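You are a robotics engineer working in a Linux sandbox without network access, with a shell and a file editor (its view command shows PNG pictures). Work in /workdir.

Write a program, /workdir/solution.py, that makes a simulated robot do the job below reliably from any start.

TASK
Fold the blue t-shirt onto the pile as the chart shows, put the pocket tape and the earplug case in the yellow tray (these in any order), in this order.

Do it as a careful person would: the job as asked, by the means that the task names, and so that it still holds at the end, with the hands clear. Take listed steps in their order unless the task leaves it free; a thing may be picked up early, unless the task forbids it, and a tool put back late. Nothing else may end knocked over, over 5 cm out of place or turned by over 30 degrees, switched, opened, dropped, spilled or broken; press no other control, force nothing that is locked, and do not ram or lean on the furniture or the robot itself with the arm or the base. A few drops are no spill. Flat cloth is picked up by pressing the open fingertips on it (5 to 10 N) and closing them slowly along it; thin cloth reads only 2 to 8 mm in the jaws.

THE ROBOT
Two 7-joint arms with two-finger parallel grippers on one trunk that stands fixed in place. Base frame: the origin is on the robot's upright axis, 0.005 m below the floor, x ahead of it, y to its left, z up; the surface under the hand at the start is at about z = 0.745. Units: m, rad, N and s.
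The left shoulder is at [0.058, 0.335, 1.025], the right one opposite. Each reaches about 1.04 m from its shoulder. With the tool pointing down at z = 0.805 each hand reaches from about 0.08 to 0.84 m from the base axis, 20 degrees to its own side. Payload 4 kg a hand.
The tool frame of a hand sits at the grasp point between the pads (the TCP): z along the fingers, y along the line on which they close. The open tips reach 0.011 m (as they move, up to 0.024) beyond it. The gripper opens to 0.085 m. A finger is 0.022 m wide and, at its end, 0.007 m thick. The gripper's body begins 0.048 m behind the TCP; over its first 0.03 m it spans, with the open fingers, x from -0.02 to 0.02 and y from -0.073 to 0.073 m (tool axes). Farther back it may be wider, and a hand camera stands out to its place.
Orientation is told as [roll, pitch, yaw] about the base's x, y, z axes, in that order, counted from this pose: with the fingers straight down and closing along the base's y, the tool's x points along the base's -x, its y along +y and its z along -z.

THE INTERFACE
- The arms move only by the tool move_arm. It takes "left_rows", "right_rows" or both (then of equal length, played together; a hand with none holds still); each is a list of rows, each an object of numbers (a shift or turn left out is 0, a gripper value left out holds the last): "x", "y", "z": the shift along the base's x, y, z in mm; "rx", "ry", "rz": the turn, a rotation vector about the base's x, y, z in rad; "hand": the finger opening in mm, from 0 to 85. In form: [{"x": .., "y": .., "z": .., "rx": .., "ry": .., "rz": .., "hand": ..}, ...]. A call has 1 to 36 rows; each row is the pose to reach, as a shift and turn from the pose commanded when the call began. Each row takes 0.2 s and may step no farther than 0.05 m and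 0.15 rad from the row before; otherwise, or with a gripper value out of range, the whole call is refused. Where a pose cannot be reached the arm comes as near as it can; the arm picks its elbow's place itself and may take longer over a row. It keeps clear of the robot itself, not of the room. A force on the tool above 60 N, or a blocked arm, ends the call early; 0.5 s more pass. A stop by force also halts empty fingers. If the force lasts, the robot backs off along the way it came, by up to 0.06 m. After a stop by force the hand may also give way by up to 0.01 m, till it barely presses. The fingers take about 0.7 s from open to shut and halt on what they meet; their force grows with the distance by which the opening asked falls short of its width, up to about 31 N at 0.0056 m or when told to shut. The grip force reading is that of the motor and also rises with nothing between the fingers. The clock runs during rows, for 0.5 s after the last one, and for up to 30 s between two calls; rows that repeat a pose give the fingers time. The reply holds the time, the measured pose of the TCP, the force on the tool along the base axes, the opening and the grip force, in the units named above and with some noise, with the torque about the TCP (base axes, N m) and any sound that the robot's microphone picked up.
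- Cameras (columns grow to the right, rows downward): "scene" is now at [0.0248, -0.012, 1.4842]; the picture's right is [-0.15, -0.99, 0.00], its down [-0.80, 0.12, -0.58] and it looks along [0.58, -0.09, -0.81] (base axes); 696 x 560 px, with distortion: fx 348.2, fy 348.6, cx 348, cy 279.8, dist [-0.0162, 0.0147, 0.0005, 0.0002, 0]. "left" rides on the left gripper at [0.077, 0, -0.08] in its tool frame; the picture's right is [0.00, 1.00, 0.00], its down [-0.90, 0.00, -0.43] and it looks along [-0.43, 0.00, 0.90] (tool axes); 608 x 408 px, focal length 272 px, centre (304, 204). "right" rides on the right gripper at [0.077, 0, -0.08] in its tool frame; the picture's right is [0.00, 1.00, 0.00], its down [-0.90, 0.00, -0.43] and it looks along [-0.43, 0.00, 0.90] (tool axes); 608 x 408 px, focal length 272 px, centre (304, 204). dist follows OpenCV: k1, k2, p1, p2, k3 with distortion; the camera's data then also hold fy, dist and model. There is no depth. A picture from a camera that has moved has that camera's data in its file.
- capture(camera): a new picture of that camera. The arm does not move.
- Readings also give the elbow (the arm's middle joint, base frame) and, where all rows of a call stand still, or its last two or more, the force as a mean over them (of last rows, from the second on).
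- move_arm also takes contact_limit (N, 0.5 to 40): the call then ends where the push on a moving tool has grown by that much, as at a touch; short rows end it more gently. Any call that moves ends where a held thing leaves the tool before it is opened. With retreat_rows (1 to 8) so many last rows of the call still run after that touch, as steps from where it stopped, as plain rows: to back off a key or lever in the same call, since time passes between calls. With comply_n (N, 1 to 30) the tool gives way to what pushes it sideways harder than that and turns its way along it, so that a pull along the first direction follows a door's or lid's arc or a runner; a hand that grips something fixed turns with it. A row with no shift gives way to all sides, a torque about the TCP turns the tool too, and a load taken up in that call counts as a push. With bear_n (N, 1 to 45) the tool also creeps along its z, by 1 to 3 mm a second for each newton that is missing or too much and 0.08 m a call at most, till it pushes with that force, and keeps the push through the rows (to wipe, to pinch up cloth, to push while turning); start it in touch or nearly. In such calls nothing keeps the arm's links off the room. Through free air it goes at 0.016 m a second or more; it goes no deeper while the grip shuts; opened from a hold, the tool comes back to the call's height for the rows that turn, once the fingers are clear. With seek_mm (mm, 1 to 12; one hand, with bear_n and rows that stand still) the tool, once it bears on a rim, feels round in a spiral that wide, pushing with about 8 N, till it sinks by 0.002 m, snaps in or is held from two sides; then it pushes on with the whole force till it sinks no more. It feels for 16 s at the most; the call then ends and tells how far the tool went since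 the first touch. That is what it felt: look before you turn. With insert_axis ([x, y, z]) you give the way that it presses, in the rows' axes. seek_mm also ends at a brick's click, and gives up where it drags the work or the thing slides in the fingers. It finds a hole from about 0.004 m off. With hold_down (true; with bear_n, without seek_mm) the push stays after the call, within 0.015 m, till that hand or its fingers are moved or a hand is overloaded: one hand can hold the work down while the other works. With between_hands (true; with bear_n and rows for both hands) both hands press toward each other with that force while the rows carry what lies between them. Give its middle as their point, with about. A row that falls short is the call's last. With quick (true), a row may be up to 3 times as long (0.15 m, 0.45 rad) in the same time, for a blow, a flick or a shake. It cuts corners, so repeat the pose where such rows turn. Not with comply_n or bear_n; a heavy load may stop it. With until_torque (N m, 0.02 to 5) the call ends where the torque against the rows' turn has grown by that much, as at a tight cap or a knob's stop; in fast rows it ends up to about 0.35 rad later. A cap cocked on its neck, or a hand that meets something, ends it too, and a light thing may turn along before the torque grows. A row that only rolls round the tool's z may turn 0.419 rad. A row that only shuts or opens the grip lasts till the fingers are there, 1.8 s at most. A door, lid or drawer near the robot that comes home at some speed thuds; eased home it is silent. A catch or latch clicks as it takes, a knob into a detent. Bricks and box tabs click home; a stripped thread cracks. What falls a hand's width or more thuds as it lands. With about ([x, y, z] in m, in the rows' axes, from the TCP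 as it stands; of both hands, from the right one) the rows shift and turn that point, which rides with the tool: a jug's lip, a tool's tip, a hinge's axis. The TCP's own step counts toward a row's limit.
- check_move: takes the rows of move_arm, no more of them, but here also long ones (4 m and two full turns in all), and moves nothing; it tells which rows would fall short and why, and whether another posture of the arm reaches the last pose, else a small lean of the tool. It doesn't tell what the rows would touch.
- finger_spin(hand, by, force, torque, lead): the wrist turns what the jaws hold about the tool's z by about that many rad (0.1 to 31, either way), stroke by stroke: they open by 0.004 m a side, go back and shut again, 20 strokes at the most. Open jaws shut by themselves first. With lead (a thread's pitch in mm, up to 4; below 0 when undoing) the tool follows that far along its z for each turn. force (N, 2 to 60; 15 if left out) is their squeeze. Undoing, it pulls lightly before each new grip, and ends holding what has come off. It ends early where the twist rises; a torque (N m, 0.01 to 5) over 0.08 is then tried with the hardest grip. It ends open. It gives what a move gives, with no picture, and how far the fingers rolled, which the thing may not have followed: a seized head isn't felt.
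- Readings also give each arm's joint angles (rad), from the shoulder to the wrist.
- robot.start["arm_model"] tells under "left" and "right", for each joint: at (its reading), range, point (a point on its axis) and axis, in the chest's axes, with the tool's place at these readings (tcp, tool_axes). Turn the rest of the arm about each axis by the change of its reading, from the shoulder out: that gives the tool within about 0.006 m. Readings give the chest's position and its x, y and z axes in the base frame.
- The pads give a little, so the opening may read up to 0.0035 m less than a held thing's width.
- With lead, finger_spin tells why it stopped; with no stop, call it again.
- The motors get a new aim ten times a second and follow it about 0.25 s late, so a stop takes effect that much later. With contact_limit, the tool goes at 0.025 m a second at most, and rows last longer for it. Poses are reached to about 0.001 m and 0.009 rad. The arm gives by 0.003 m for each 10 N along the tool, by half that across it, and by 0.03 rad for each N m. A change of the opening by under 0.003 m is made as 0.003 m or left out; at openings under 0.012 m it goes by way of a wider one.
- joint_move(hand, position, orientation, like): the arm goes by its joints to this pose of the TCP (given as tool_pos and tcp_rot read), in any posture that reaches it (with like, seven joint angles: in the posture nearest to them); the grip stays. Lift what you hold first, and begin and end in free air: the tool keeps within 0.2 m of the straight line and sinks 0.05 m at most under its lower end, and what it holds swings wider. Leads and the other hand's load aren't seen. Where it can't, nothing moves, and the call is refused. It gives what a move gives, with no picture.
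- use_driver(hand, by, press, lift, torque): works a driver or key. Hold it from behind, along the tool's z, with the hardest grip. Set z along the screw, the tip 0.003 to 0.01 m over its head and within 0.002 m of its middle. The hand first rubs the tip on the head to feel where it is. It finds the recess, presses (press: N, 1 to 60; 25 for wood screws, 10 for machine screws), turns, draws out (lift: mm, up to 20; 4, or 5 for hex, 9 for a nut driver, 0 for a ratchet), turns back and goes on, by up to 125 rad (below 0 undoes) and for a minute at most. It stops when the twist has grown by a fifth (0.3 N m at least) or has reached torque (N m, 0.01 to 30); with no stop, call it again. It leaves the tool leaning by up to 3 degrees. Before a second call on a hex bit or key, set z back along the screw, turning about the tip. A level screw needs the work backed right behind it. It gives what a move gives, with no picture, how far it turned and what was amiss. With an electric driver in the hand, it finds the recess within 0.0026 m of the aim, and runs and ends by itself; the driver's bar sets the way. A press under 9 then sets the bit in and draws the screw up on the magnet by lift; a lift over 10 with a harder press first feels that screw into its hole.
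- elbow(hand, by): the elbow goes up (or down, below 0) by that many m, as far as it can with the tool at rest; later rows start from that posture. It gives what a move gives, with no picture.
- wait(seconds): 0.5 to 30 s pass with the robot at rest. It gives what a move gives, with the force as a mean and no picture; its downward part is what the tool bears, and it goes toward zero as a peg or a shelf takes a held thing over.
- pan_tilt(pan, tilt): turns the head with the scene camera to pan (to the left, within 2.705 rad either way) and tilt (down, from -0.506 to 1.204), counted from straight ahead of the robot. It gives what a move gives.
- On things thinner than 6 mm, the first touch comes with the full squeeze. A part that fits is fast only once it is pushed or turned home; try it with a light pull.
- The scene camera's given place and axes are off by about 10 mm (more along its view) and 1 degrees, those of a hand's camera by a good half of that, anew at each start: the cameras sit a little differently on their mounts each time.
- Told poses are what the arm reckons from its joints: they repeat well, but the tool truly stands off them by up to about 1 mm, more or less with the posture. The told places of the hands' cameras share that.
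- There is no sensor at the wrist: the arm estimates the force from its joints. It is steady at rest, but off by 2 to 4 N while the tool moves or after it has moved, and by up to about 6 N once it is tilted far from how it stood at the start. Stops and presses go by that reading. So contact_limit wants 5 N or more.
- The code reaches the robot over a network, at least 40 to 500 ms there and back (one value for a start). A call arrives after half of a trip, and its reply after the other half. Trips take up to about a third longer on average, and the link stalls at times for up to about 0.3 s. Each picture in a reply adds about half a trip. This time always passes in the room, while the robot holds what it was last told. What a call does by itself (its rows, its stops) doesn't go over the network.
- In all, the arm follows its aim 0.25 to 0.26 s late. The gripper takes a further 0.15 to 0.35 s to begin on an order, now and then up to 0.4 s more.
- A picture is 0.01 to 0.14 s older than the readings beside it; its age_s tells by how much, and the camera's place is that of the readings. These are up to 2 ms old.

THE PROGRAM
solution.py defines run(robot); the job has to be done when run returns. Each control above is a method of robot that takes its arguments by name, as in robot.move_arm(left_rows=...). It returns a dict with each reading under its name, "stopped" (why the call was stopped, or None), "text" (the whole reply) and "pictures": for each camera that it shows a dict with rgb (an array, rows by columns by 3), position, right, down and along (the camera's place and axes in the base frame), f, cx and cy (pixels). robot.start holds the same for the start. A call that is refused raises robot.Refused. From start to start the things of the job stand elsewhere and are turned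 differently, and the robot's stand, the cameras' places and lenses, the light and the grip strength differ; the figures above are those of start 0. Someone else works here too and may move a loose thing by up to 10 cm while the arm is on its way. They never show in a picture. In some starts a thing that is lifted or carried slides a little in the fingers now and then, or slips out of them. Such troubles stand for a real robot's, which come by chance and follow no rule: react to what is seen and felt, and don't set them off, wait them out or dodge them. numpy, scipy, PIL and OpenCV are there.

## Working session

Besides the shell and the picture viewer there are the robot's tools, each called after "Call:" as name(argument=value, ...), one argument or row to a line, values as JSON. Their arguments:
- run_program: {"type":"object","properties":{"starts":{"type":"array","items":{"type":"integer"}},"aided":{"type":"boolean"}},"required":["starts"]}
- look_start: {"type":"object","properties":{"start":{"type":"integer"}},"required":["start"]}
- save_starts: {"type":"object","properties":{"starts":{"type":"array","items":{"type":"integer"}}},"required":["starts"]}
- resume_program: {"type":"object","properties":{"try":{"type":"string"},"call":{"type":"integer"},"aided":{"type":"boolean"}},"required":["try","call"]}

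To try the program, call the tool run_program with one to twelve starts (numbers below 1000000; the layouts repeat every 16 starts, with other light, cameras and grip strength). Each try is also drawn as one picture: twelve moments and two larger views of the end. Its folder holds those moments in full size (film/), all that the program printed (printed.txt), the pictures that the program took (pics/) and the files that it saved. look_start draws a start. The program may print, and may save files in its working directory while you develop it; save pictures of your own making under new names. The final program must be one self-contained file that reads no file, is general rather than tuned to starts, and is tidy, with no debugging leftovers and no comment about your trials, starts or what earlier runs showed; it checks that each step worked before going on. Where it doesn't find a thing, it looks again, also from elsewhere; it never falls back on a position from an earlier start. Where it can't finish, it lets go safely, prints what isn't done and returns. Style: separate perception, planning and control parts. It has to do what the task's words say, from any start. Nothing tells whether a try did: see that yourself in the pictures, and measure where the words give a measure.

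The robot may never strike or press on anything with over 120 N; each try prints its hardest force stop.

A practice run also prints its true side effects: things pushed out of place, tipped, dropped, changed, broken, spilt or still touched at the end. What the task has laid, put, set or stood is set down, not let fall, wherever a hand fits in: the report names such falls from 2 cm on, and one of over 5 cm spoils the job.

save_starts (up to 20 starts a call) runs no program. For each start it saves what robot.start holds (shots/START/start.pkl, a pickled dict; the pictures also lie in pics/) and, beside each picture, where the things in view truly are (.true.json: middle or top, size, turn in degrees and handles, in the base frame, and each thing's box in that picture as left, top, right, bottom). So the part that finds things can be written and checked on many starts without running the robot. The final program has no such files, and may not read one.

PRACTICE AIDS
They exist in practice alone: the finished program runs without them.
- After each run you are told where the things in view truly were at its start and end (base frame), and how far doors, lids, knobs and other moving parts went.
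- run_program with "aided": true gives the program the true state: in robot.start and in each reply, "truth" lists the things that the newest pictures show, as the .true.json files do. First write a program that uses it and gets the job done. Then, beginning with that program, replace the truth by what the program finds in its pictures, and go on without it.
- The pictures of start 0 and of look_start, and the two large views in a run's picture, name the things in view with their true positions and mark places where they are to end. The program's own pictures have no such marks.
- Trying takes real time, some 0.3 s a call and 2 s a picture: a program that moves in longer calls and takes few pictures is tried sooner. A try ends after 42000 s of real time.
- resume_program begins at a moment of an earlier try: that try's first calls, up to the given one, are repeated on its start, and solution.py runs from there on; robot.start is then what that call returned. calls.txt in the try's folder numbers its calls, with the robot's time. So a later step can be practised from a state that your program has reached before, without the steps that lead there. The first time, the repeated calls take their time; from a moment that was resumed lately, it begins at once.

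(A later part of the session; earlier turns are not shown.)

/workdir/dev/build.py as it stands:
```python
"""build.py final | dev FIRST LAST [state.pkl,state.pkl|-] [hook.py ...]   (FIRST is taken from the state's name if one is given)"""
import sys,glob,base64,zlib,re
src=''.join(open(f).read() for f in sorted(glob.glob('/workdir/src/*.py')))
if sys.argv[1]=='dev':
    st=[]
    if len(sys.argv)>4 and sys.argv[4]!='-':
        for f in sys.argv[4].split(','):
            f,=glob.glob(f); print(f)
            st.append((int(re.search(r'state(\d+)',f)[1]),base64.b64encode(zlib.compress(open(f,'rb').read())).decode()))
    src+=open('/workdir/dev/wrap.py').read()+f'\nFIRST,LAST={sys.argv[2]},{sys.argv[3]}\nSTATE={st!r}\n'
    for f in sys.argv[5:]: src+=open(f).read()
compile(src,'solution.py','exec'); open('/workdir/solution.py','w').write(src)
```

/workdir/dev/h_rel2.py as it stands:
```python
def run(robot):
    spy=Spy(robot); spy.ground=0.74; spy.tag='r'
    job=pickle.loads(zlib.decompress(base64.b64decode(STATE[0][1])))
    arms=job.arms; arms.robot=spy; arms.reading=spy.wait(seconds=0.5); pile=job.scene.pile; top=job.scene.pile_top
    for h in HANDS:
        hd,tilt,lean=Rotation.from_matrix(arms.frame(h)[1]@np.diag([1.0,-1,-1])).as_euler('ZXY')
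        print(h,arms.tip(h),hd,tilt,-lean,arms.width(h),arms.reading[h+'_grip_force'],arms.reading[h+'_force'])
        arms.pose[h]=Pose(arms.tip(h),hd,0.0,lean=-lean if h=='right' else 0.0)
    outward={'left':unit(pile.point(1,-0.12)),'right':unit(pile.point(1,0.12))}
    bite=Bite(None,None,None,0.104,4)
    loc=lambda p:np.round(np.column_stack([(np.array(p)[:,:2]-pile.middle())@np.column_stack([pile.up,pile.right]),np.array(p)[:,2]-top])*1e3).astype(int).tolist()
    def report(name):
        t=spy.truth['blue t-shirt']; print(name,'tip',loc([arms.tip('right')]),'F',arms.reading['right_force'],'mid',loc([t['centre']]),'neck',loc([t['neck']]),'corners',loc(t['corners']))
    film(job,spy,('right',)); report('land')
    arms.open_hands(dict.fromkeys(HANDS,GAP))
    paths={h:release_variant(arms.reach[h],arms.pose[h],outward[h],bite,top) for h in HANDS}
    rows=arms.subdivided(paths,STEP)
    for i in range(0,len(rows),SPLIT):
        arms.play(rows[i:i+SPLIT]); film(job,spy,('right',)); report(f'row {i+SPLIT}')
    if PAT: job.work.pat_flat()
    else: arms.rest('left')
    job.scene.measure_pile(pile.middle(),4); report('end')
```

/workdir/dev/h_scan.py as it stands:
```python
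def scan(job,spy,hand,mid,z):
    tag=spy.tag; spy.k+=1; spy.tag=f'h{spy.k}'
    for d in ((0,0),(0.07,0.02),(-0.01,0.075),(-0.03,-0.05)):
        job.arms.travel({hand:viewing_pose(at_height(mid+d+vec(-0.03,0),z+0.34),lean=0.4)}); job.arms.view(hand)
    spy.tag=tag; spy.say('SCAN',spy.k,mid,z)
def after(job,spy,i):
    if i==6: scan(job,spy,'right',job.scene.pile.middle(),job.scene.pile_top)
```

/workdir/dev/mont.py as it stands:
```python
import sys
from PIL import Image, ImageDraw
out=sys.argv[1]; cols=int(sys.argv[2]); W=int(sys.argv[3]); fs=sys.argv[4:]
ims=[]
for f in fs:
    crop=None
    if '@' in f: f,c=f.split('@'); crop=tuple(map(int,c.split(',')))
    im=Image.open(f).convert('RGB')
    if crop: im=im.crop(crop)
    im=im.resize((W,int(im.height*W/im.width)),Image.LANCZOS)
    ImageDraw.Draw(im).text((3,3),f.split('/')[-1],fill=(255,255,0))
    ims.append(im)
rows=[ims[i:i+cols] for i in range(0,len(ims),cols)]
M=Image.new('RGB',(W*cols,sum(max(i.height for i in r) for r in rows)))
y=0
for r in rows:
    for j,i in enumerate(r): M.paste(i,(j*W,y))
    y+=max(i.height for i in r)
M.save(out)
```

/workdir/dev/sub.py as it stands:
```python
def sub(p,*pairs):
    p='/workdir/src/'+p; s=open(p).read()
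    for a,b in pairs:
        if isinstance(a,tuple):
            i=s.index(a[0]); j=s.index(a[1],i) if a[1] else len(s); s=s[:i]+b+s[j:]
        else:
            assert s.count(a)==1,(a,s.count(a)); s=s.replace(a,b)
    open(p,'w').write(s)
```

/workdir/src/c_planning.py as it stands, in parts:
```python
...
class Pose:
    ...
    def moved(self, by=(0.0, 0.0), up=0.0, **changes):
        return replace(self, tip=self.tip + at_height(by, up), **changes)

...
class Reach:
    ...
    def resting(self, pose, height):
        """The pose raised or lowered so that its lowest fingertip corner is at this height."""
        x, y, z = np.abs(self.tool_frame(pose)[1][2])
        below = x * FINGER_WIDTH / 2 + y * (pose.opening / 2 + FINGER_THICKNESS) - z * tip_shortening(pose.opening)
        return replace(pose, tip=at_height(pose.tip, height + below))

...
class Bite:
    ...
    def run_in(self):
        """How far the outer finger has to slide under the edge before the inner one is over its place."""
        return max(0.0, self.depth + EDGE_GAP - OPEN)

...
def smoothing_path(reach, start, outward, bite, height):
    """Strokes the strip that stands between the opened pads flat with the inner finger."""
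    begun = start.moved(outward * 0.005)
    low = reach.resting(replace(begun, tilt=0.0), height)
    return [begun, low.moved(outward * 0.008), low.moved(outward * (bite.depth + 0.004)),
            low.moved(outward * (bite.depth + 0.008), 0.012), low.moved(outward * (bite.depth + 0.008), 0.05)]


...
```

Call:
resume_program(
  try="043_start77",
  call=201,
  aided=true,
)

```text
start 77: the program ran to its end; ended at 471 s after 28 calls; force stops 0; side effects: ww tray was pushed out of place; ww pile was pushed out of place; picture: runs/045_start77/film.png
truly, at the start (base frame, m): blue t-shirt middle [0.714, -0.199, 0.752], its own corners (two of the hem, then the upper outer ends) [[0.962, -0.567, 0.752], [0.465, -0.566, 0.752], [0.352, -0.016, 0.751], [1.076, -0.017, 0.751]], the middle of its top edge [0.714, 0.114, 0.751], 100% lying open; pocket tape middle [0.372, 0.381, 0.763], turned -125.0 degrees; yellow tray top [0.519, 0.226, 0.754], turned -90.0 degrees; earplug case middle [0.449, 0.094, 0.76], turned 162.0 degrees; yellow tray middle [0.519, 0.226, 0.765], turned -90.0 degrees
truly, at the end (base frame, m): blue t-shirt middle [0.516, -0.383, 0.801], its own corners (two of the hem, then the upper outer ends) [[0.658, -0.383, 0.805], [0.58, -0.515, 0.804], [0.552, -0.325, 0.812], [0.537, -0.456, 0.806]], the middle of its top edge [0.666, -0.435, 0.791], 28% lying open; pocket tape middle [0.694, 0.342, 0.763], turned -90.0 degrees; yellow tray top [0.841, 0.36, 0.754], turned -90.0 degrees; earplug case middle [0.693, 0.403, 0.76], turned -90.0 degrees; folded t-shirt middle [0.532, -0.374, 0.779], turned -107.0 degrees; folded t-shirt middle [0.544, -0.378, 0.759], turned -109.0 degrees
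left [ 0.642 -0.307  0.81 ] 1.3229418036993223 -0.39431333656001044 -0.25386083448799424 0.0087 22.2 [-3.0, 0.5, 1.2]
right [ 0.587 -0.494  0.809] 1.5425546558254397 -0.0019996390103786954 0.01900003799091876 0.0084 25.0 [0.0, 0.5, 2.5]
land tip [[84, 94, 22]] F [0.0, 0.5, 2.5] mid [[-22, 8, 16]] neck [[48, 6, 46]] corners [[-167, -138, 7], [-168, 149, 21], [102, 128, 25], [95, -124, 16]]
row 1 tip [[89, 95, 21]] F [0.3, -1.3, -0.9] mid [[-21, 8, 16]] neck [[63, 7, 41]] corners [[-168, -138, 7], [-168, 149, 20], [105, 130, 21], [99, -133, 38]]
row 2 tip [[96, 97, 27]] F [0.7, -1.3, -0.3] mid [[-20, 8, 17]] neck [[77, 8, 34]] corners [[-168, -138, 7], [-168, 149, 20], [111, 128, 29], [108, -130, 46]]
row 3 tip [[113, 100, 28]] F [-0.2, -0.7, 0.5] mid [[-17, 8, 15]] neck [[97, 10, 29]] corners [[-168, -138, 8], [-167, 149, 22], [136, 119, 11], [129, -133, 6]]
row 4 tip [[129, 100, 27]] F [-2.3, 0.5, -0.4] mid [[-17, 8, 14]] neck [[143, 14, 4]] corners [[-168, -138, 8], [-167, 149, 22], [135, 124, 30], [160, -109, 22]]
row 5 tip [[147, 103, 27]] F [0.0, -1.6, -2.5] mid [[-16, 8, 14]] neck [[143, 14, 4]] corners [[-168, -138, 7], [-167, 149, 21], [156, 113, 24], [160, -109, 22]]
row 6 tip [[164, 104, 26]] F [2.1, 0.3, -0.5] mid [[-16, 8, 14]] neck [[143, 14, 4]] corners [[-168, -138, 7], [-167, 149, 21], [159, 116, 19], [160, -109, 22]]
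row 7 tip [[178, 106, 27]] F [0.4, -1.3, -1.0] mid [[-16, 8, 14]] neck [[143, 14, 4]] corners [[-168, -138, 7], [-167, 149, 21], [160, 117, 17], [161, -108, 22]]
row 8 tip [[196, 109, 27]] F [0.8, -2.2, -0.1] mid [[-16, 8, 14]] neck [[143, 14, 4]] corners [[-168, -138, 7], [-167, 149, 21], [160, 117, 17], [161, -108, 22]]
row 9 tip [[200, 109, 39]] F [-0.1, -1.6, -0.4] mid [[-16, 8, 14]] neck [[143, 14, 4]] corners [[-168, -138, 7], [-167, 149, 21], [160, 117, 17], [161, -108, 22]]
row 10 tip [[200, 109, 57]] F [-0.1, 0.1, -1.3] mid [[-16, 8, 14]] neck [[143, 14, 4]] corners [[-168, -138, 7], [-167, 149, 21], [160, 117, 17], [161, -108, 22]]
row 11 tip [[200, 109, 77]] F [0.1, -0.8, -1.0] mid [[-16, 8, 14]] neck [[143, 14, 4]] corners [[-168, -138, 7], [-167, 149, 21], [160, 117, 17], [161, -108, 22]]
end tip [[-77, 23, 337]] F [1.6, -0.7, -1.4] mid [[-16, 8, 14]] neck [[143, 14, 4]] corners [[-168, -138, 7], [-167, 149, 21], [160, 117, 17], [161, -108, 22]]
```

```bash
cd /workdir && python3 dev/mont.py /tmp/a.png 4 460 runs/045_start77/v*_right.jpg
```

```text
(no output)
```

View /tmp/a.png

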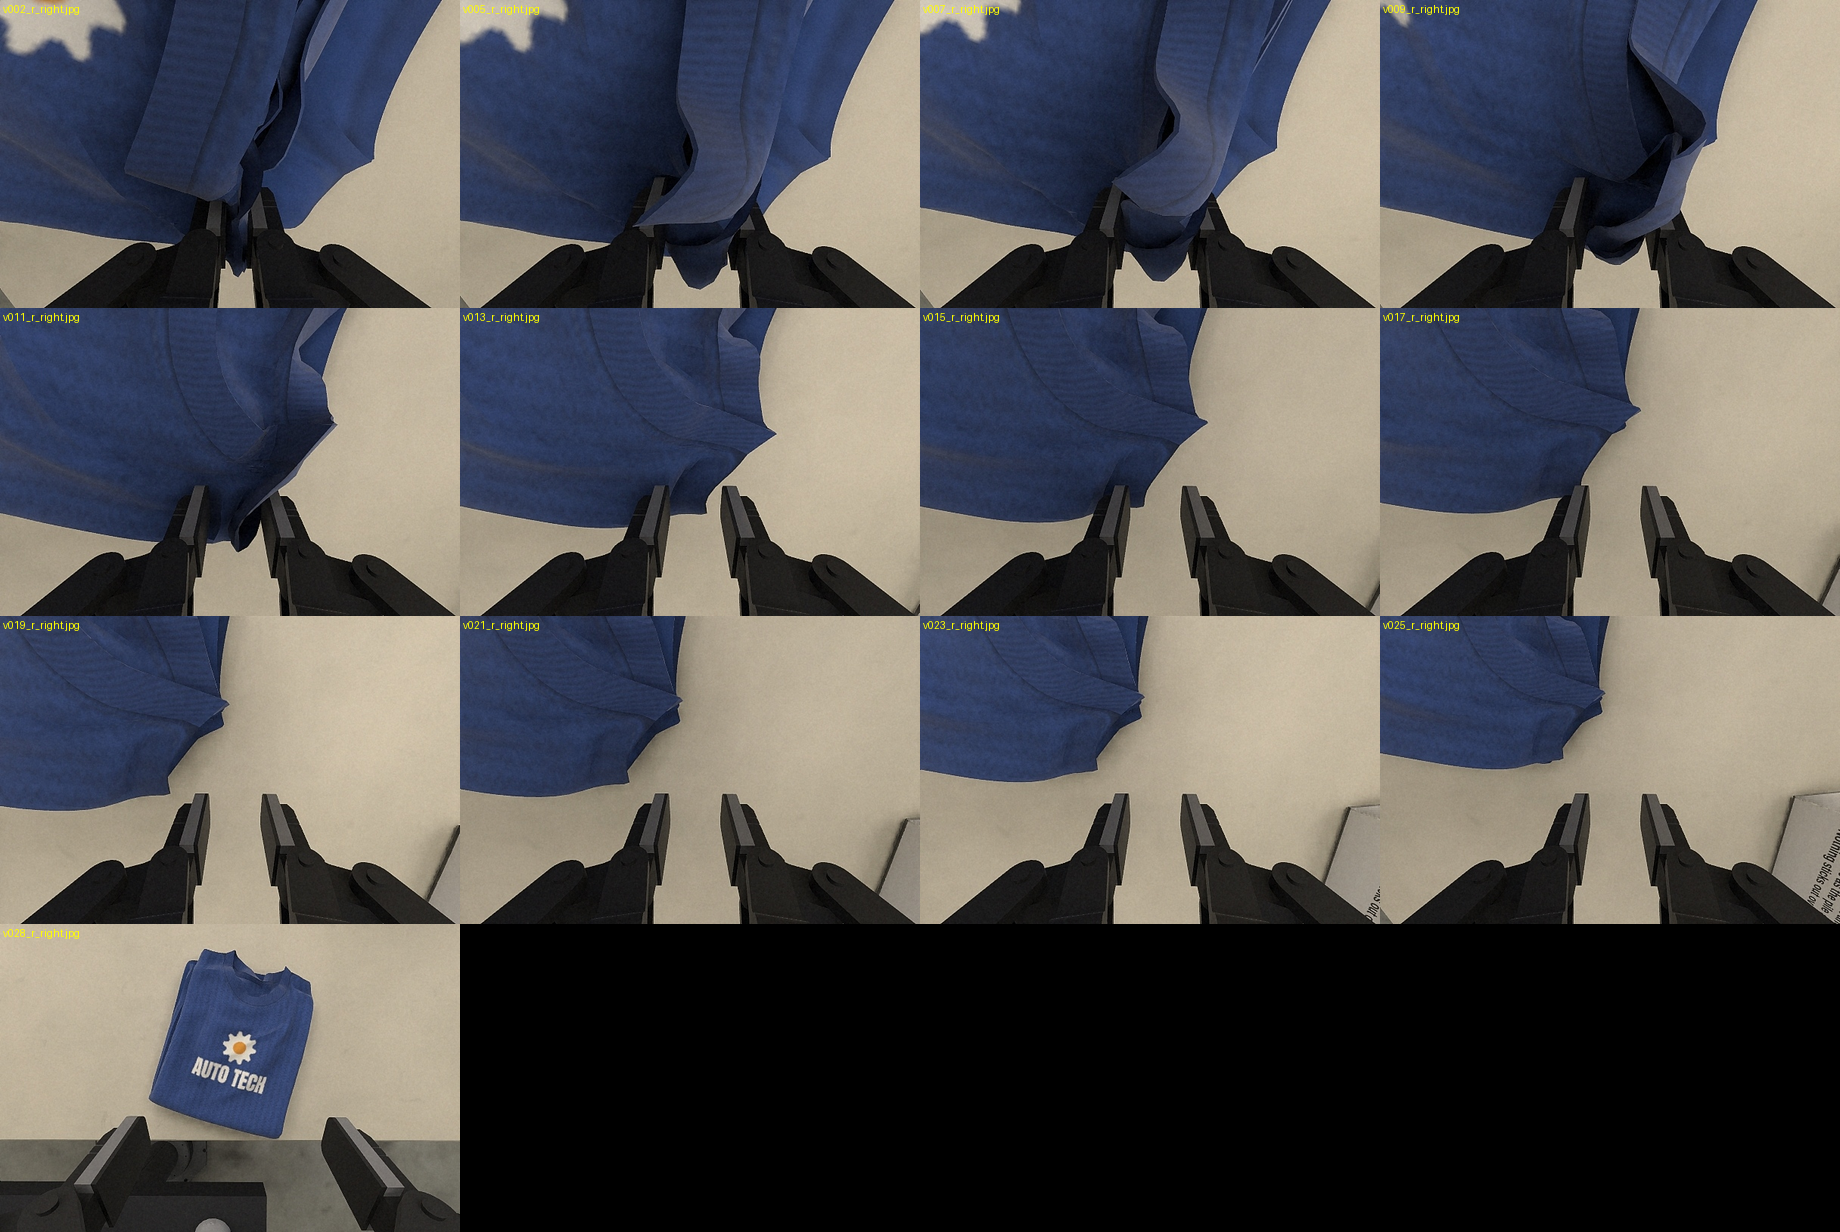

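```bash
cd /workdir && cat > /tmp/e.py <<'E'
exec(open('/workdir/dev/sub.py').read())
sub('c_planning.py',
 ('''    begun = start.moved(outward * 0.005)
    low = reach.resting(replace(begun, tilt=0.0), height)
    return [begun, low.moved(outward * 0.008), low.moved(outward * (bite.depth + 0.004)),
            low.moved(outward * (bite.depth + 0.008), 0.012), low.moved(outward * (bite.depth + 0.008), 0.05)]
''','''    begun = start.moved(outward * 0.005)
    low = reach.resting(replace(begun, tilt=0.0), height)
    end = low.moved(outward * (bite.depth - bite.run_in() + 0.004))
    return [begun, low.moved(outward * 0.008), end, end.moved(outward * 0.004, 0.012), end.moved(outward * 0.004, 0.05)]
'''))
E
python3 /tmp/e.py
sed -i "s/        print(h,arms.tip(h),hd.*//; s/film(job,spy,('right',)); report('land')/pass/; s/; film(job,spy,('right',)); report(f'row {i+SPLIT}')//; s/job.scene.measure_pile(pile.middle(),4); report('end')/g=job.scene.measure_pile(pile.middle(),4); report('end'); print('tips',loc([at_height(farthest(g.outline,pile.up+s*0.25*pile.right),top) for s in (-1,1)]))/" dev/h_rel2.py
cat > dev/v.sh <<'E'
cd /workdir
cat > dev/h_v.py <<F
SPLIT=40; GAP=$1; STEP=$2; PAT=False
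def release_variant(reach,start,outward,bite,top): return smoothing_path(reach,start,outward,bite,top+$3)$4
F
python3 dev/build.py dev 0 0 'runs/043_start77/state6_*' dev/h_scan.py dev/h_rel2.py dev/h_v.py >/dev/null
E
sh dev/v.sh 0.028 0.02 0.028
```

```text
(no output)
```

Call:
resume_program(
  try="043_start77",
  call=201,
  aided=true,
)

```text
start 77: the program ran to its end; ended at 451 s after 6 calls; force stops 0; side effects: ww tray was pushed out of place; ww pile was pushed out of place; picture: runs/046_start77/film.png
truly, at the start (base frame, m): blue t-shirt middle [0.714, -0.199, 0.752], its own corners (two of the hem, then the upper outer ends) [[0.962, -0.567, 0.752], [0.465, -0.566, 0.752], [0.352, -0.016, 0.751], [1.076, -0.017, 0.751]], the middle of its top edge [0.714, 0.114, 0.751], 100% lying open; pocket tape middle [0.372, 0.381, 0.763], turned -125.0 degrees; yellow tray top [0.519, 0.226, 0.754], turned -90.0 degrees; earplug case middle [0.449, 0.094, 0.76], turned 162.0 degrees; yellow tray middle [0.519, 0.226, 0.765], turned -90.0 degrees
truly, at the end (base frame, m): blue t-shirt middle [0.517, -0.384, 0.801], its own corners (two of the hem, then the upper outer ends) [[0.659, -0.383, 0.804], [0.582, -0.515, 0.804], [0.553, -0.325, 0.812], [0.539, -0.455, 0.807]], the middle of its top edge [0.687, -0.438, 0.791], 28% lying open; pocket tape middle [0.694, 0.342, 0.763], turned -90.0 degrees; yellow tray top [0.841, 0.36, 0.754], turned -90.0 degrees; earplug case middle [0.693, 0.403, 0.76], turned -90.0 degrees; folded t-shirt middle [0.532, -0.374, 0.779], turned -107.0 degrees; folded t-shirt middle [0.544, -0.378, 0.759], turned -109.0 degrees
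end tip [[-77, 24, 338]] F [0.9, -1.9, -2.7] mid [[-15, 9, 14]] neck [[163, 11, 4]] corners [[-167, -138, 10], [-163, 149, 24], [165, 115, 18], [162, -110, 19]]
tips [[188, -52, 0], [188, 70, 0]]
```

```bash
sh /workdir/dev/v.sh 0.028 0.045 0.026 "[2:]"
```

```text
(no output)
```

Call:
resume_program(
  try="043_start77",
  call=201,
  aided=true,
)

```text
start 77: the program ran to its end; ended at 452 s after 6 calls; force stops 0; side effects: ww tray was pushed out of place; ww pile was pushed out of place; picture: runs/047_start77/film.png
truly, at the start (base frame, m): blue t-shirt middle [0.714, -0.199, 0.752], its own corners (two of the hem, then the upper outer ends) [[0.962, -0.567, 0.752], [0.465, -0.566, 0.752], [0.352, -0.016, 0.751], [1.076, -0.017, 0.751]], the middle of its top edge [0.714, 0.114, 0.751], 100% lying open; pocket tape middle [0.372, 0.381, 0.763], turned -125.0 degrees; yellow tray top [0.519, 0.226, 0.754], turned -90.0 degrees; earplug case middle [0.449, 0.094, 0.76], turned 162.0 degrees; yellow tray middle [0.519, 0.226, 0.765], turned -90.0 degrees
truly, at the end (base frame, m): blue t-shirt middle [0.522, -0.385, 0.801], its own corners (two of the hem, then the upper outer ends) [[0.66, -0.388, 0.8], [0.584, -0.515, 0.804], [0.561, -0.327, 0.812], [0.54, -0.456, 0.807]], the middle of its top edge [0.696, -0.44, 0.791], 28% lying open; pocket tape middle [0.694, 0.342, 0.763], turned -90.0 degrees; yellow tray top [0.841, 0.36, 0.754], turned -90.0 degrees; earplug case middle [0.693, 0.403, 0.76], turned -90.0 degrees; folded t-shirt middle [0.532, -0.374, 0.779], turned -107.0 degrees; folded t-shirt middle [0.544, -0.378, 0.759], turned -109.0 degrees
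end tip [[-78, 24, 337]] F [-1.8, -1.8, -0.7] mid [[-10, 8, 14]] neck [[173, 10, 4]] corners [[-164, -138, 14], [-158, 148, 27], [174, 120, 10], [170, -103, 20]]
tips [[186, -74, 0], [196, 71, 0]]
```

```bash
sh /workdir/dev/v.sh 0.022 0.02 0.025
```

```text
(no output)
```

Call:
resume_program(
  try="043_start77",
  call=201,
  aided=true,
)

```text
start 77: the program ran to its end; ended at 451 s after 6 calls; force stops 0; side effects: ww tray was pushed out of place; ww pile was pushed out of place; picture: runs/048_start77/film.png
truly, at the start (base frame, m): blue t-shirt middle [0.714, -0.199, 0.752], its own corners (two of the hem, then the upper outer ends) [[0.962, -0.567, 0.752], [0.465, -0.566, 0.752], [0.352, -0.016, 0.751], [1.076, -0.017, 0.751]], the middle of its top edge [0.714, 0.114, 0.751], 100% lying open; pocket tape middle [0.372, 0.381, 0.763], turned -125.0 degrees; yellow tray top [0.519, 0.226, 0.754], turned -90.0 degrees; earplug case middle [0.449, 0.094, 0.76], turned 162.0 degrees; yellow tray middle [0.519, 0.226, 0.765], turned -90.0 degrees
truly, at the end (base frame, m): blue t-shirt middle [0.572, -0.396, 0.799], its own corners (two of the hem, then the upper outer ends) [[0.709, -0.387, 0.804], [0.627, -0.529, 0.804], [0.617, -0.34, 0.812], [0.598, -0.47, 0.807]], the middle of its top edge [0.714, -0.438, 0.753], 28% lying open; pocket tape middle [0.694, 0.342, 0.763], turned -90.0 degrees; yellow tray top [0.841, 0.36, 0.754], turned -90.0 degrees; earplug case middle [0.693, 0.403, 0.76], turned -90.0 degrees; folded t-shirt middle [0.532, -0.374, 0.779], turned -107.0 degrees; folded t-shirt middle [0.544, -0.378, 0.759], turned -109.0 degrees
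end tip [[-77, 25, 337]] F [0.5, -1.0, 0.6] mid [[41, 4, 12]] neck [[189, 3, -34]] corners [[-115, -144, 17], [-111, 142, 29], [207, 121, -26], [214, -115, -23]]
tips [[196, -103, 0], [209, 66, 0]]
```

```bash
cd /workdir && wc -l src/*.py && cat src/c_planning.py && cat dev/v.sh
```

```text
   64 src/a_head.py
  347 src/b_perception.py
  410 src/c_planning.py
  204 src/d_control.py
  137 src/e_scene.py
  368 src/f_job.py
 1530 total
# ======================================================================================
# Planning: grips, paths and free places, from geometry alone
# ======================================================================================

OPEN = 0.085
TIP_BEYOND_TCP = 0.024
FINGER_WIDTH, FINGER_THICKNESS = 0.022, 0.007
PLY = 0.004
LEAST_GRIP = {1: 0.0007, 2: 0.0017, 4: 0.0067}  # width of the shut jaws, by the plies in them
STROKE_HEIGHT = {1: 0.004, 2: 0.009, 4: 0.036}  # by the plies on the table: a lower stroke drags them
EDGE_GAP = 0.008
MOST_LEAN = 1.0


def tip_shortening(opening):
    """The fingers swing, so open tips reach less far than shut ones."""
    return float(np.interp(opening, [0.0, 0.02, 0.04, 0.06, 0.075, OPEN], [0.0, 0.0006, 0.0025, 0.006, 0.0097, 0.013]))


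@dataclass(frozen=True)
class Pose:
    """A hand by the point between its shut fingertips and the bearing of its camera side.

    The fingers close across the heading. They point down, swung toward the heading by
    `lean` and to the left of it by `tilt`."""
    tip: np.ndarray
    heading: float
    opening: float = OPEN
    lean: float = 0.0
    tilt: float = 0.0

    def axes(self):
        swing = Rotation.from_euler("ZXY", [self.heading, self.tilt, -self.lean])
        return swing.as_matrix() @ np.diag([1.0, -1.0, -1.0])

    def moved(self, by=(0.0, 0.0), up=0.0, **changes):
        return replace(self, tip=self.tip + at_height(by, up), **changes)

    def blend(self, other, share):
        def mix(name):
            return getattr(self, name) + (getattr(other, name) - getattr(self, name)) * share
        return Pose(mix("tip"), mix("heading"), other.opening, mix("lean"), mix("tilt"))


class Reach:
    """What one arm can reach: its wrist stays between two spheres about the shoulder."""

    def __init__(self, model, chest):
        joints = np.array(model["point"]) + chest
        self.shoulder = at_height(joints[0], joints[1][2])
        self.upper_arm, self.forearm = np.linalg.norm(joints[[3, 5]] - joints[[1, 3]], axis=1)
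        self.hand_length = np.linalg.norm(model["tcp"] + chest - joints[5]) + TIP_BEYOND_TCP
        self.longest = self.upper_arm + self.forearm - 0.018
        self.shortest = np.linalg.norm(vec(self.upper_arm, 0) + self.forearm * toward(model["range"][3][1])) + 0.022

    def bearing_of(self, point):
        return bearing(point[:2] - self.shoulder[:2])

    def span(self, tip, axes):
        """From the shoulder to the wrist."""
        return tip - axes[:, 2] * self.hand_length - self.shoulder

    def holds(self, tip, axes):
        return self.shortest <= np.linalg.norm(self.span(tip, axes)) <= self.longest

    def leaning(self, pose):
        """The pose with the least lean that is within reach, or None."""
        poses = (replace(pose, lean=lean) for lean in sorted(np.arange(-0.3, MOST_LEAN, 0.02), key=abs))
        return next((p for p in poses if self.holds(p.tip, p.axes())), None)

    def tool_frame(self, pose):
        """TCP and axes of a pose; the fingers swing in or out as far as the reach demands."""
        axes = pose.axes()
        hinge = unit(np.cross(axes[:, 2], pose.tip - self.shoulder))
        nudge = turn(hinge * 0.004 * np.sign(np.linalg.norm(self.span(pose.tip, axes)) - self.shortest))
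        for _ in range(300):
            if self.holds(pose.tip, axes):
                break
            axes = nudge @ axes
        return pose.tip - axes[:, 2] * TIP_BEYOND_TCP, axes

    def resting(self, pose, height):
        """The pose raised or lowered so that its lowest fingertip corner is at this height."""
        x, y, z = np.abs(self.tool_frame(pose)[1][2])
        below = x * FINGER_WIDTH / 2 + y * (pose.opening / 2 + FINGER_THICKNESS) - z * tip_shortening(pose.opening)
        return replace(pose, tip=at_height(pose.tip, height + below))

    def posture(self, pose, swivel):
        """Joint angles for a pose, with the elbow swung outward from straight up by `swivel`."""
        side, axes = -np.sign(self.shoulder[1]), self.tool_frame(pose)[1]
        span = self.span(pose.tip, axes)
        cosine = (span @ span - self.upper_arm ** 2 - self.forearm ** 2) / (2 * self.upper_arm * self.forearm)
        bend = np.arccos(np.clip(cosine, -1, 1))
        hinge = turn(unit(span) * side * swivel) @ unit(np.cross(UP, span))
        upper = turn(-hinge * bearing(vec(self.upper_arm, 0) + self.forearm * toward(bend))) @ unit(span)
        shoulder = np.column_stack([np.cross(hinge, upper), hinge, upper])
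        wrist = (turn(hinge * bend) @ shoulder).T @ axes @ turn(UP * np.pi)
        first, last = Rotation.from_matrix([shoulder, wrist]).as_euler("ZYZ")
        return vec(*first, bend, *last) * vec(side, 1, -side, 1, -side, 1, -side)

    def rest_pose(self):
        """Out of the way and out of the scene camera's sight."""
        return Pose(at_height(self.shoulder[:2] + vec(0.33, 0.2 * np.sign(self.shoulder[1])), NOMINAL_GROUND + 0.3), 0.0)

    def heading_along(self, point, direction):
        """Of the two headings along a line, the one that faces away from the shoulder."""
        return self.bearing_of(point) + wrap(bearing(direction) - self.bearing_of(point), np.pi)


def viewing_pose(camera, lean):
    """The pose that puts the hand camera here; leaning, it sees all round what is below it."""
    pose = Pose(np.zeros(3), 0.0, lean=lean)
    return replace(pose, tip=camera + pose.axes() @ (UP * TIP_BEYOND_TCP - CAMERA_IN_TOOL))


@dataclass(frozen=True)
class Edge:
    """An edge of the shirt that both hands take, with the depth of each try at a corner.

    Directions are told along and across the shirt."""
    name: str
    outward: tuple
    corners: dict
    plies: int
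    depths: tuple
    lean_cost: float
    crossed_arms: bool = False


NEAR_SIDE = Edge("near side", (0, -1), {"left": (0.27, -1), "right": (-1, -1)},
                 plies=1, depths=(0.026, 0.034, 0.042), lean_cost=3)
FAR_SIDE = Edge("far side", (0, 1), {"left": (0.27, 1), "right": (-1, 1)},
                plies=1, depths=(0.028, 0.036, 0.044), lean_cost=3)
HEM = Edge("hem", (-1, 0), {"left": (-1, -1), "right": (-1, 1)},
           plies=2, depths=(0.03, 0.038, 0.046), lean_cost=12, crossed_arms=True)
SHOULDERS = Edge("shoulders", (1, 0), {"left": (0.7, 1), "right": (0.7, -1)},
                 plies=4, depths=(0.104,), lean_cost=12)


@dataclass(frozen=True)
class Fold:
    """How an edge is carried over: the roundness of its arch, the station on it at which the
    shirt is drawn along, and the plies that lie under each hand at the end."""
    edge: Edge
    roundness: float
    drawn_at: int
    landing_plies: dict


NEAR_FOLD = Fold(NEAR_SIDE, roundness=1.45, drawn_at=2, landing_plies={"left": 2, "right": 2})
FAR_FOLD = Fold(FAR_SIDE, roundness=1.45, drawn_at=2, landing_plies={"left": 3, "right": 2})
HEM_FOLD = Fold(HEM, roundness=1.25, drawn_at=0, landing_plies={"left": 4, "right": 4})
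SAG = 0.009  # what the near fold loses because its edge hangs slack while it is drawn
HEM_SETBACK = 0.064  # behind the shoulders: the hem creeps forward when the shirt is turned over


@dataclass(frozen=True)
class Bite:
    """A grip on the cloth's edge next to a corner.

    One finger stands on the cloth at `anchor`; the other comes from beyond the edge, from
    the side `outward`, and turns a strip of width `depth` up between the pads."""
    corner: np.ndarray
    corner_points: np.ndarray
    outward: np.ndarray
    depth: float
    plies: int
    anchor: np.ndarray = None

    def fitted(self, outline, within=0.07):
        """This bite placed on an outline, or None if the corner is not there."""
        corner, sideways = corner_near(outline, self.corner, self.corner_points, within), left_of(self.outward)
        if corner is None:
            return None
        near = outline[np.linalg.norm(outline - corner, axis=1) < within]
        out, side = (near - corner) @ self.outward, (near - corner) @ sideways
        stretch = FINGER_WIDTH + 0.007 * self.plies
        span = np.clip(side[out > -self.depth], -stretch, stretch)
        middle = (span.min() + span.max()) / 2
        edge = out[np.abs(side - middle) < 0.012].max()
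        return replace(self, corner=corner, anchor=corner + sideways * middle + self.outward * (edge - self.depth))

    def tilt(self, heading, opening):
        """The tilt at which the outer finger touches the table while the inner one stands on the cloth."""
        slope = (0.002 + 0.002 * self.plies) / (max(opening, 0.02) + FINGER_THICKNESS)
        return np.sign(left_of(toward(heading)) @ -self.outward) * slope

    def run_in(self):
        """How far the outer finger has to slide under the edge before the inner one is over its place."""
        return max(0.0, self.depth + EDGE_GAP - OPEN)

    def open_pose(self, reach, ground):
        """The open hand just over the edge, the inner finger raised for a run-in; None if that is out of reach."""
        opening = min(OPEN, self.depth + EDGE_GAP)
        middle = self.anchor + self.outward * (opening / 2 + self.run_in())
        heading = reach.heading_along(middle, left_of(self.outward))
        tilt = self.tilt(heading, opening) * (4 if self.run_in() else 1)
        pose = reach.leaning(Pose(at_height(middle, ground + self.plies * PLY), heading, opening, tilt=tilt))
        if pose is None:
            return None
        to_heel = toward(heading) * np.clip(0.025 * pose.lean, -0.009, 0.009)
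        return reach.resting(pose.moved(to_heel), ground + 0.002)

    def closing_path(self, start):
        """Shuts the hand slowly; the inner finger stays where it stands and the outer one on the table."""
        path = []
        if self.run_in():
            path = [start.moved(-self.outward * self.run_in() * share) for share in (1 / 3, 2 / 3, 1)]
            tilt = self.tilt(start.heading, OPEN)
            start = path[-1].moved(up=-abs(start.tilt - tilt) * (OPEN / 2 + FINGER_THICKNESS), tilt=tilt)
            path += [start] * 2
        gaps = [*np.arange(start.opening, 0.012, -0.006)[1:], 0.0, 0.0]
        return path + [start.moved(-self.outward * (start.opening - max(gap, self.plies * PLY)) / 2, opening=gap,
                                   tilt=self.tilt(start.heading, gap)) for gap in gaps]

    def fills(self, width):
        """Whether shut jaws of this width hold all the plies."""
        return width > LEAST_GRIP[self.plies]


def choose_bite(reach, shirt, edge, hand, ground):
    """A bite as square to the edge as the reach allows: turned round the corner, the hand can lean."""
    corner_points = unit(shirt.point(*edge.corners[hand]))
    corner, options = farthest(shirt.outline, corner_points), []
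    spare_reach = toward(reach.bearing_of(corner)) * 0.015
    for swing in np.radians(np.arange(-55, 56, 5)):
        outward = toward(bearing(shirt.point(*edge.outward)) + swing)
        if outward @ corner_points > 0.55:
            bite = Bite(corner, corner_points, outward, edge.depths[0], edge.plies).fitted(shirt.outline)
            pose = bite and bite.open_pose(reach, ground)
            if pose:
                at_limit = replace(bite, anchor=bite.anchor + spare_reach).open_pose(reach, ground) is None
                options.append(((at_limit, swing ** 2 + edge.lean_cost * pose.lean ** 2), bite))
    if not options:
        raise Unfinished(f"a corner of the {edge.name} is out of reach")
    return min(options, key=lambda option: option[0])[1]


def way_into_reach(reach, shirt):
    """How far the shirt has to go to the right for the right hand to take it by the near shoulder."""
    ahead, aside = farthest(shirt.outline, shirt.point(*SHOULDERS.corners["right"])) - reach.shoulder[:2]
    return aside - np.sqrt(max(0.0, 0.63 ** 2 - ahead ** 2))


def crease_of(shirt, edge, remaining):
    """Where, counted toward an edge, the crease lies that leaves so much of the shirt."""
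    return remaining - shirt.edge(-edge.outward[0], -edge.outward[1])


def hands_needed(shirt, edge, remaining):
    """The hands whose corners of an edge still lie beyond its crease."""
    crease = crease_of(shirt, edge, remaining)
    corners = {hand: farthest(shirt.outline, shirt.point(*edge.corners[hand])) for hand in HANDS}
    hands = [hand for hand in HANDS if corners[hand] @ shirt.point(*edge.outward) > crease + 0.04]
    same_corner = np.linalg.norm(corners["left"] - corners["right"]) < 0.15
    return hands[-1:] if same_corner else hands


def mirrored(vector, normal):
    return vector - 2 * (vector @ normal) * normal


def arch(angle, roundness):
    """A point on an arch of unit size, between a gable (roundness 1) and a half circle (2)."""
    c, s = np.cos(angle), abs(np.sin(angle))
    return vec(c, s) / (abs(c) ** roundness + s ** roundness) ** (1 / roundness)


def fold_path(reach, start, normal, crease, height, roundness):
    """Carries a gripped edge over the crease; the hand turns and leans as the edge does on its way."""
    half = (crease - start.tip[:2] @ normal) * normal
    edge = toward(start.heading)
    path = [start.moved(up=0.022)]
    for share in np.linspace(0, 1, 17)[1:]:
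        back, high = arch(np.pi * share, roundness)
        rise = high * (np.linalg.norm(half) - 0.004) + share * (height - start.tip[2])
        turned = turn(at_height(-left_of(normal), 0) * np.pi * share) @ at_height(edge, 0)
        path.append(start.moved(half * (1 - back), rise, heading=start.heading + wrap(bearing(turned) - start.heading),
                                lean=min(MOST_LEAN, start.lean + np.arcsin(turned[2])), tilt=start.tilt * (1 - share)))
    return path[:-1] + [reach.resting(path[-1], height)]


def landing_corrections(planned, wanted, normal):
    """Shifts that bring carried corners to where they are wanted, without stretching the edge between them."""
    errors = {hand: wanted[hand] - planned[hand] for hand in planned}
    across = np.mean(list(errors.values()), axis=0) @ left_of(normal) * left_of(normal)
    return {hand: error @ normal * normal + across for hand, error in errors.items()}


def smoothing_path(reach, start, outward, bite, height):
    """Strokes the strip that stands between the opened pads flat with the inner finger."""
    begun = start.moved(outward * 0.005)
    low = reach.resting(replace(begun, tilt=0.0), height)
    end = low.moved(outward * (bite.depth - bite.run_in() + 0.004))
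    return [begun, low.moved(outward * 0.008), end, end.moved(outward * 0.004, 0.012), end.moved(outward * 0.004, 0.05)]


def crease_landing(bundle, pile):
    """Where the crease has to come down for the folded shirt to lie in the middle of the pile."""
    return pile.bottom_middle() + pile.up * ((pile.length - bundle.length) / 2 + 0.003)


def turn_over_path(start, bundle, landing, collar_side, pile_top):
    """Lifts the folded shirt by its open end, turns it and lays it print up on the pile.

    The crease is hung in front of the pile and drawn over its edge, so that it cannot curl under."""
    crease, ground = bundle.bottom_middle(), start.tip[2]
    length, across = (start.tip[:2] - crease) @ np.column_stack([bundle.up, bundle.right])
    swing = wrap(bearing(-collar_side) - bearing(bundle.up))
    hanging = pile_top + length
    stations = [(crease, 0.8 * length, ground + 0.4 * length, 0.0),
                (crease, 0.5 * length, ground + 0.85 * length, 0.1),
                (crease, 0.2 * length, hanging + 0.03, 0.4),
                (landing, 0.05, hanging + 0.03, 1.0),
                (landing, 0.05, hanging - 0.03, 1.0)]
    for angle in np.linspace(np.pi / 2, 0, 9):
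        laid, high = arch(angle, 1.6)
        stations.append((landing, -laid * (length - 0.035 * high), pile_top + 0.022 + high * (length - 0.055), 1.0))
    path = []
    for foot, along, height, share in stations:
        up = toward(bearing(bundle.up) + swing * share)
        path.append(replace(start, tip=at_height(foot + up * along - left_of(up) * across, height),
                            heading=start.heading + swing * share, tilt=0.0))
    return path


def patting_path(reach, pile, pile_top):
    """The open fingertips pat the shirt where it is thickest: over the sleeves and at the crease."""
    path = []
    for spot in ((0.04, 0.0), (0.0, -0.05), (0.0, 0.05), (-0.05, 0.06), (-0.05, -0.06), (-0.15, -0.07), (-0.15, 0.07)):
        pose = Pose(at_height(pile.middle() + pile.point(*spot), pile_top), bearing(pile.up))
        pat = reach.resting(pose, pile_top + 3.5 * PLY)
        path += [pat.moved(up=0.04), pat, pat.moved(up=0.04)]
    return path


def plan_push(reach, pile, home, ground):
    """One stretch of the pile's way home: the hand's poses, and where the pile's middle will be.

    Two fingertips push its foot on a line through its middle, so that it turns only with the hand."""
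    way = home.middle() - pile.middle()
    inward, depth = max((pile.right, pile.width), (pile.up, pile.length), key=lambda side: side[0] @ way)
    slant = np.clip(wrap(bearing(way) - bearing(inward)), -0.5, 0.5)
    direction = toward(bearing(inward) + slant)
    distance = np.clip(way @ direction, 0.001, 0.19)
    swing = np.clip(wrap(bearing(home.up) - bearing(pile.up)), -0.7 * distance, 0.7 * distance)
    aside = -depth / 2 * np.tan(slant) - 0.014 * swing / distance

    def pose(share, gap):
        heading = bearing(inward) + swing * share
        spot = pile.middle() + direction * distance * share
        spot += left_of(toward(heading)) * aside - toward(heading) * (depth / 2 + gap)
        return reach.resting(Pose(at_height(spot, ground), heading, 0.08, lean=0.22), ground + 0.003)
    return [pose(0, 0.04), pose(0, 0.008), pose(1, 0.008), pose(1, 0.04)], pile.middle() + direction * distance


def gap_between(first, second):
    """The least distance between two convex footprints; below zero if they overlap."""
    edges = np.vstack([np.roll(shape, 1, axis=0) - shape for shape in (first, second)])
    normals = np.array([left_of(unit(edge)) for edge in edges]).T
    a, b = first @ normals, second @ normals
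    return max((a.min(axis=0) - b.max(axis=0)).max(), (b.min(axis=0) - a.max(axis=0)).max())


def finger_room(box, closing):
    """The footprint of the open fingers round a small thing."""
    return Box(box.middle, closing, np.ptp(box.corners() @ closing) + 0.055, 0.028).corners()


def choose_closing(box, obstacles):
    """The line to close on: across the thing's width, unless the other way is clearly freer."""
    def room(closing):
        return min([0.012] + [gap_between(finger_room(box, closing), o) for o in obstacles])
    across = left_of(box.along)
    return box.along if room(box.along) > room(across) + 0.002 else across


def tray_grip(reach, tray, route, ground):
    """The hand astride the tray's left wall, leaning enough to reach all along the route."""
    heading = reach.heading_along(tray.middle, tray.along)
    wall = tray.middle + left_of(toward(heading)) * (TRAY.width - TRAY_WALL) / 2 - toward(heading) * 0.04
    grip = Pose(at_height(wall, ground + 0.012), heading, 0.028)
    poses = [reach.leaning(grip.moved(place - tray.middle)) for place in [tray.middle] + route]
    if not all(poses):
        raise Unfinished("the tray is out of reach")
    return reach.resting(replace(grip, lean=max(pose.lean for pose in poses)), ground + 0.01)


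def sliding_route(box, target, table, obstacles):
    """The way to slide a thing, straight or with one bend, that keeps best clear of the others."""
    back = max(table.from_front(box.middle), table.from_front(target))
    routes = [[target]] + [[table.point(back, left), target] for left in np.arange(0.1, 0.3, 0.01)]

    def room(route):
        shapes = [box.corners() + place - box.middle for place in [box.middle] + route]
        return min([0.025] + [gap_between(hull(a, b), o) for a, b in zip(shapes, shapes[1:]) for o in obstacles])
    return max(routes, key=room)


def parking_place(box, closing, table, from_front, obstacles):
    """A free spot for a small thing on a line across the table, as near its left edge as can be."""
    along = table.away if abs(box.along @ closing) > 0.7 else table.left
    spots = [replace(box, middle=table.point(from_front, left), along=along) for left in np.arange(0.04, 0.13, 0.003)]

    def room(spot):
        shape = hull(spot.corners(), finger_room(spot, table.away))
        return min([0.008] + [gap_between(shape, o) for o in obstacles])
    return max(spots, key=room)


cd /workdir
cat > dev/h_v.py <<F
SPLIT=40; GAP=$1; STEP=$2; PAT=False
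def release_variant(reach,start,outward,bite,top): return smoothing_path(reach,start,outward,bite,top+$3)$4
F
python3 dev/build.py dev 0 0 'runs/043_start77/state6_*' dev/h_scan.py dev/h_rel2.py dev/h_v.py >/dev/null
```

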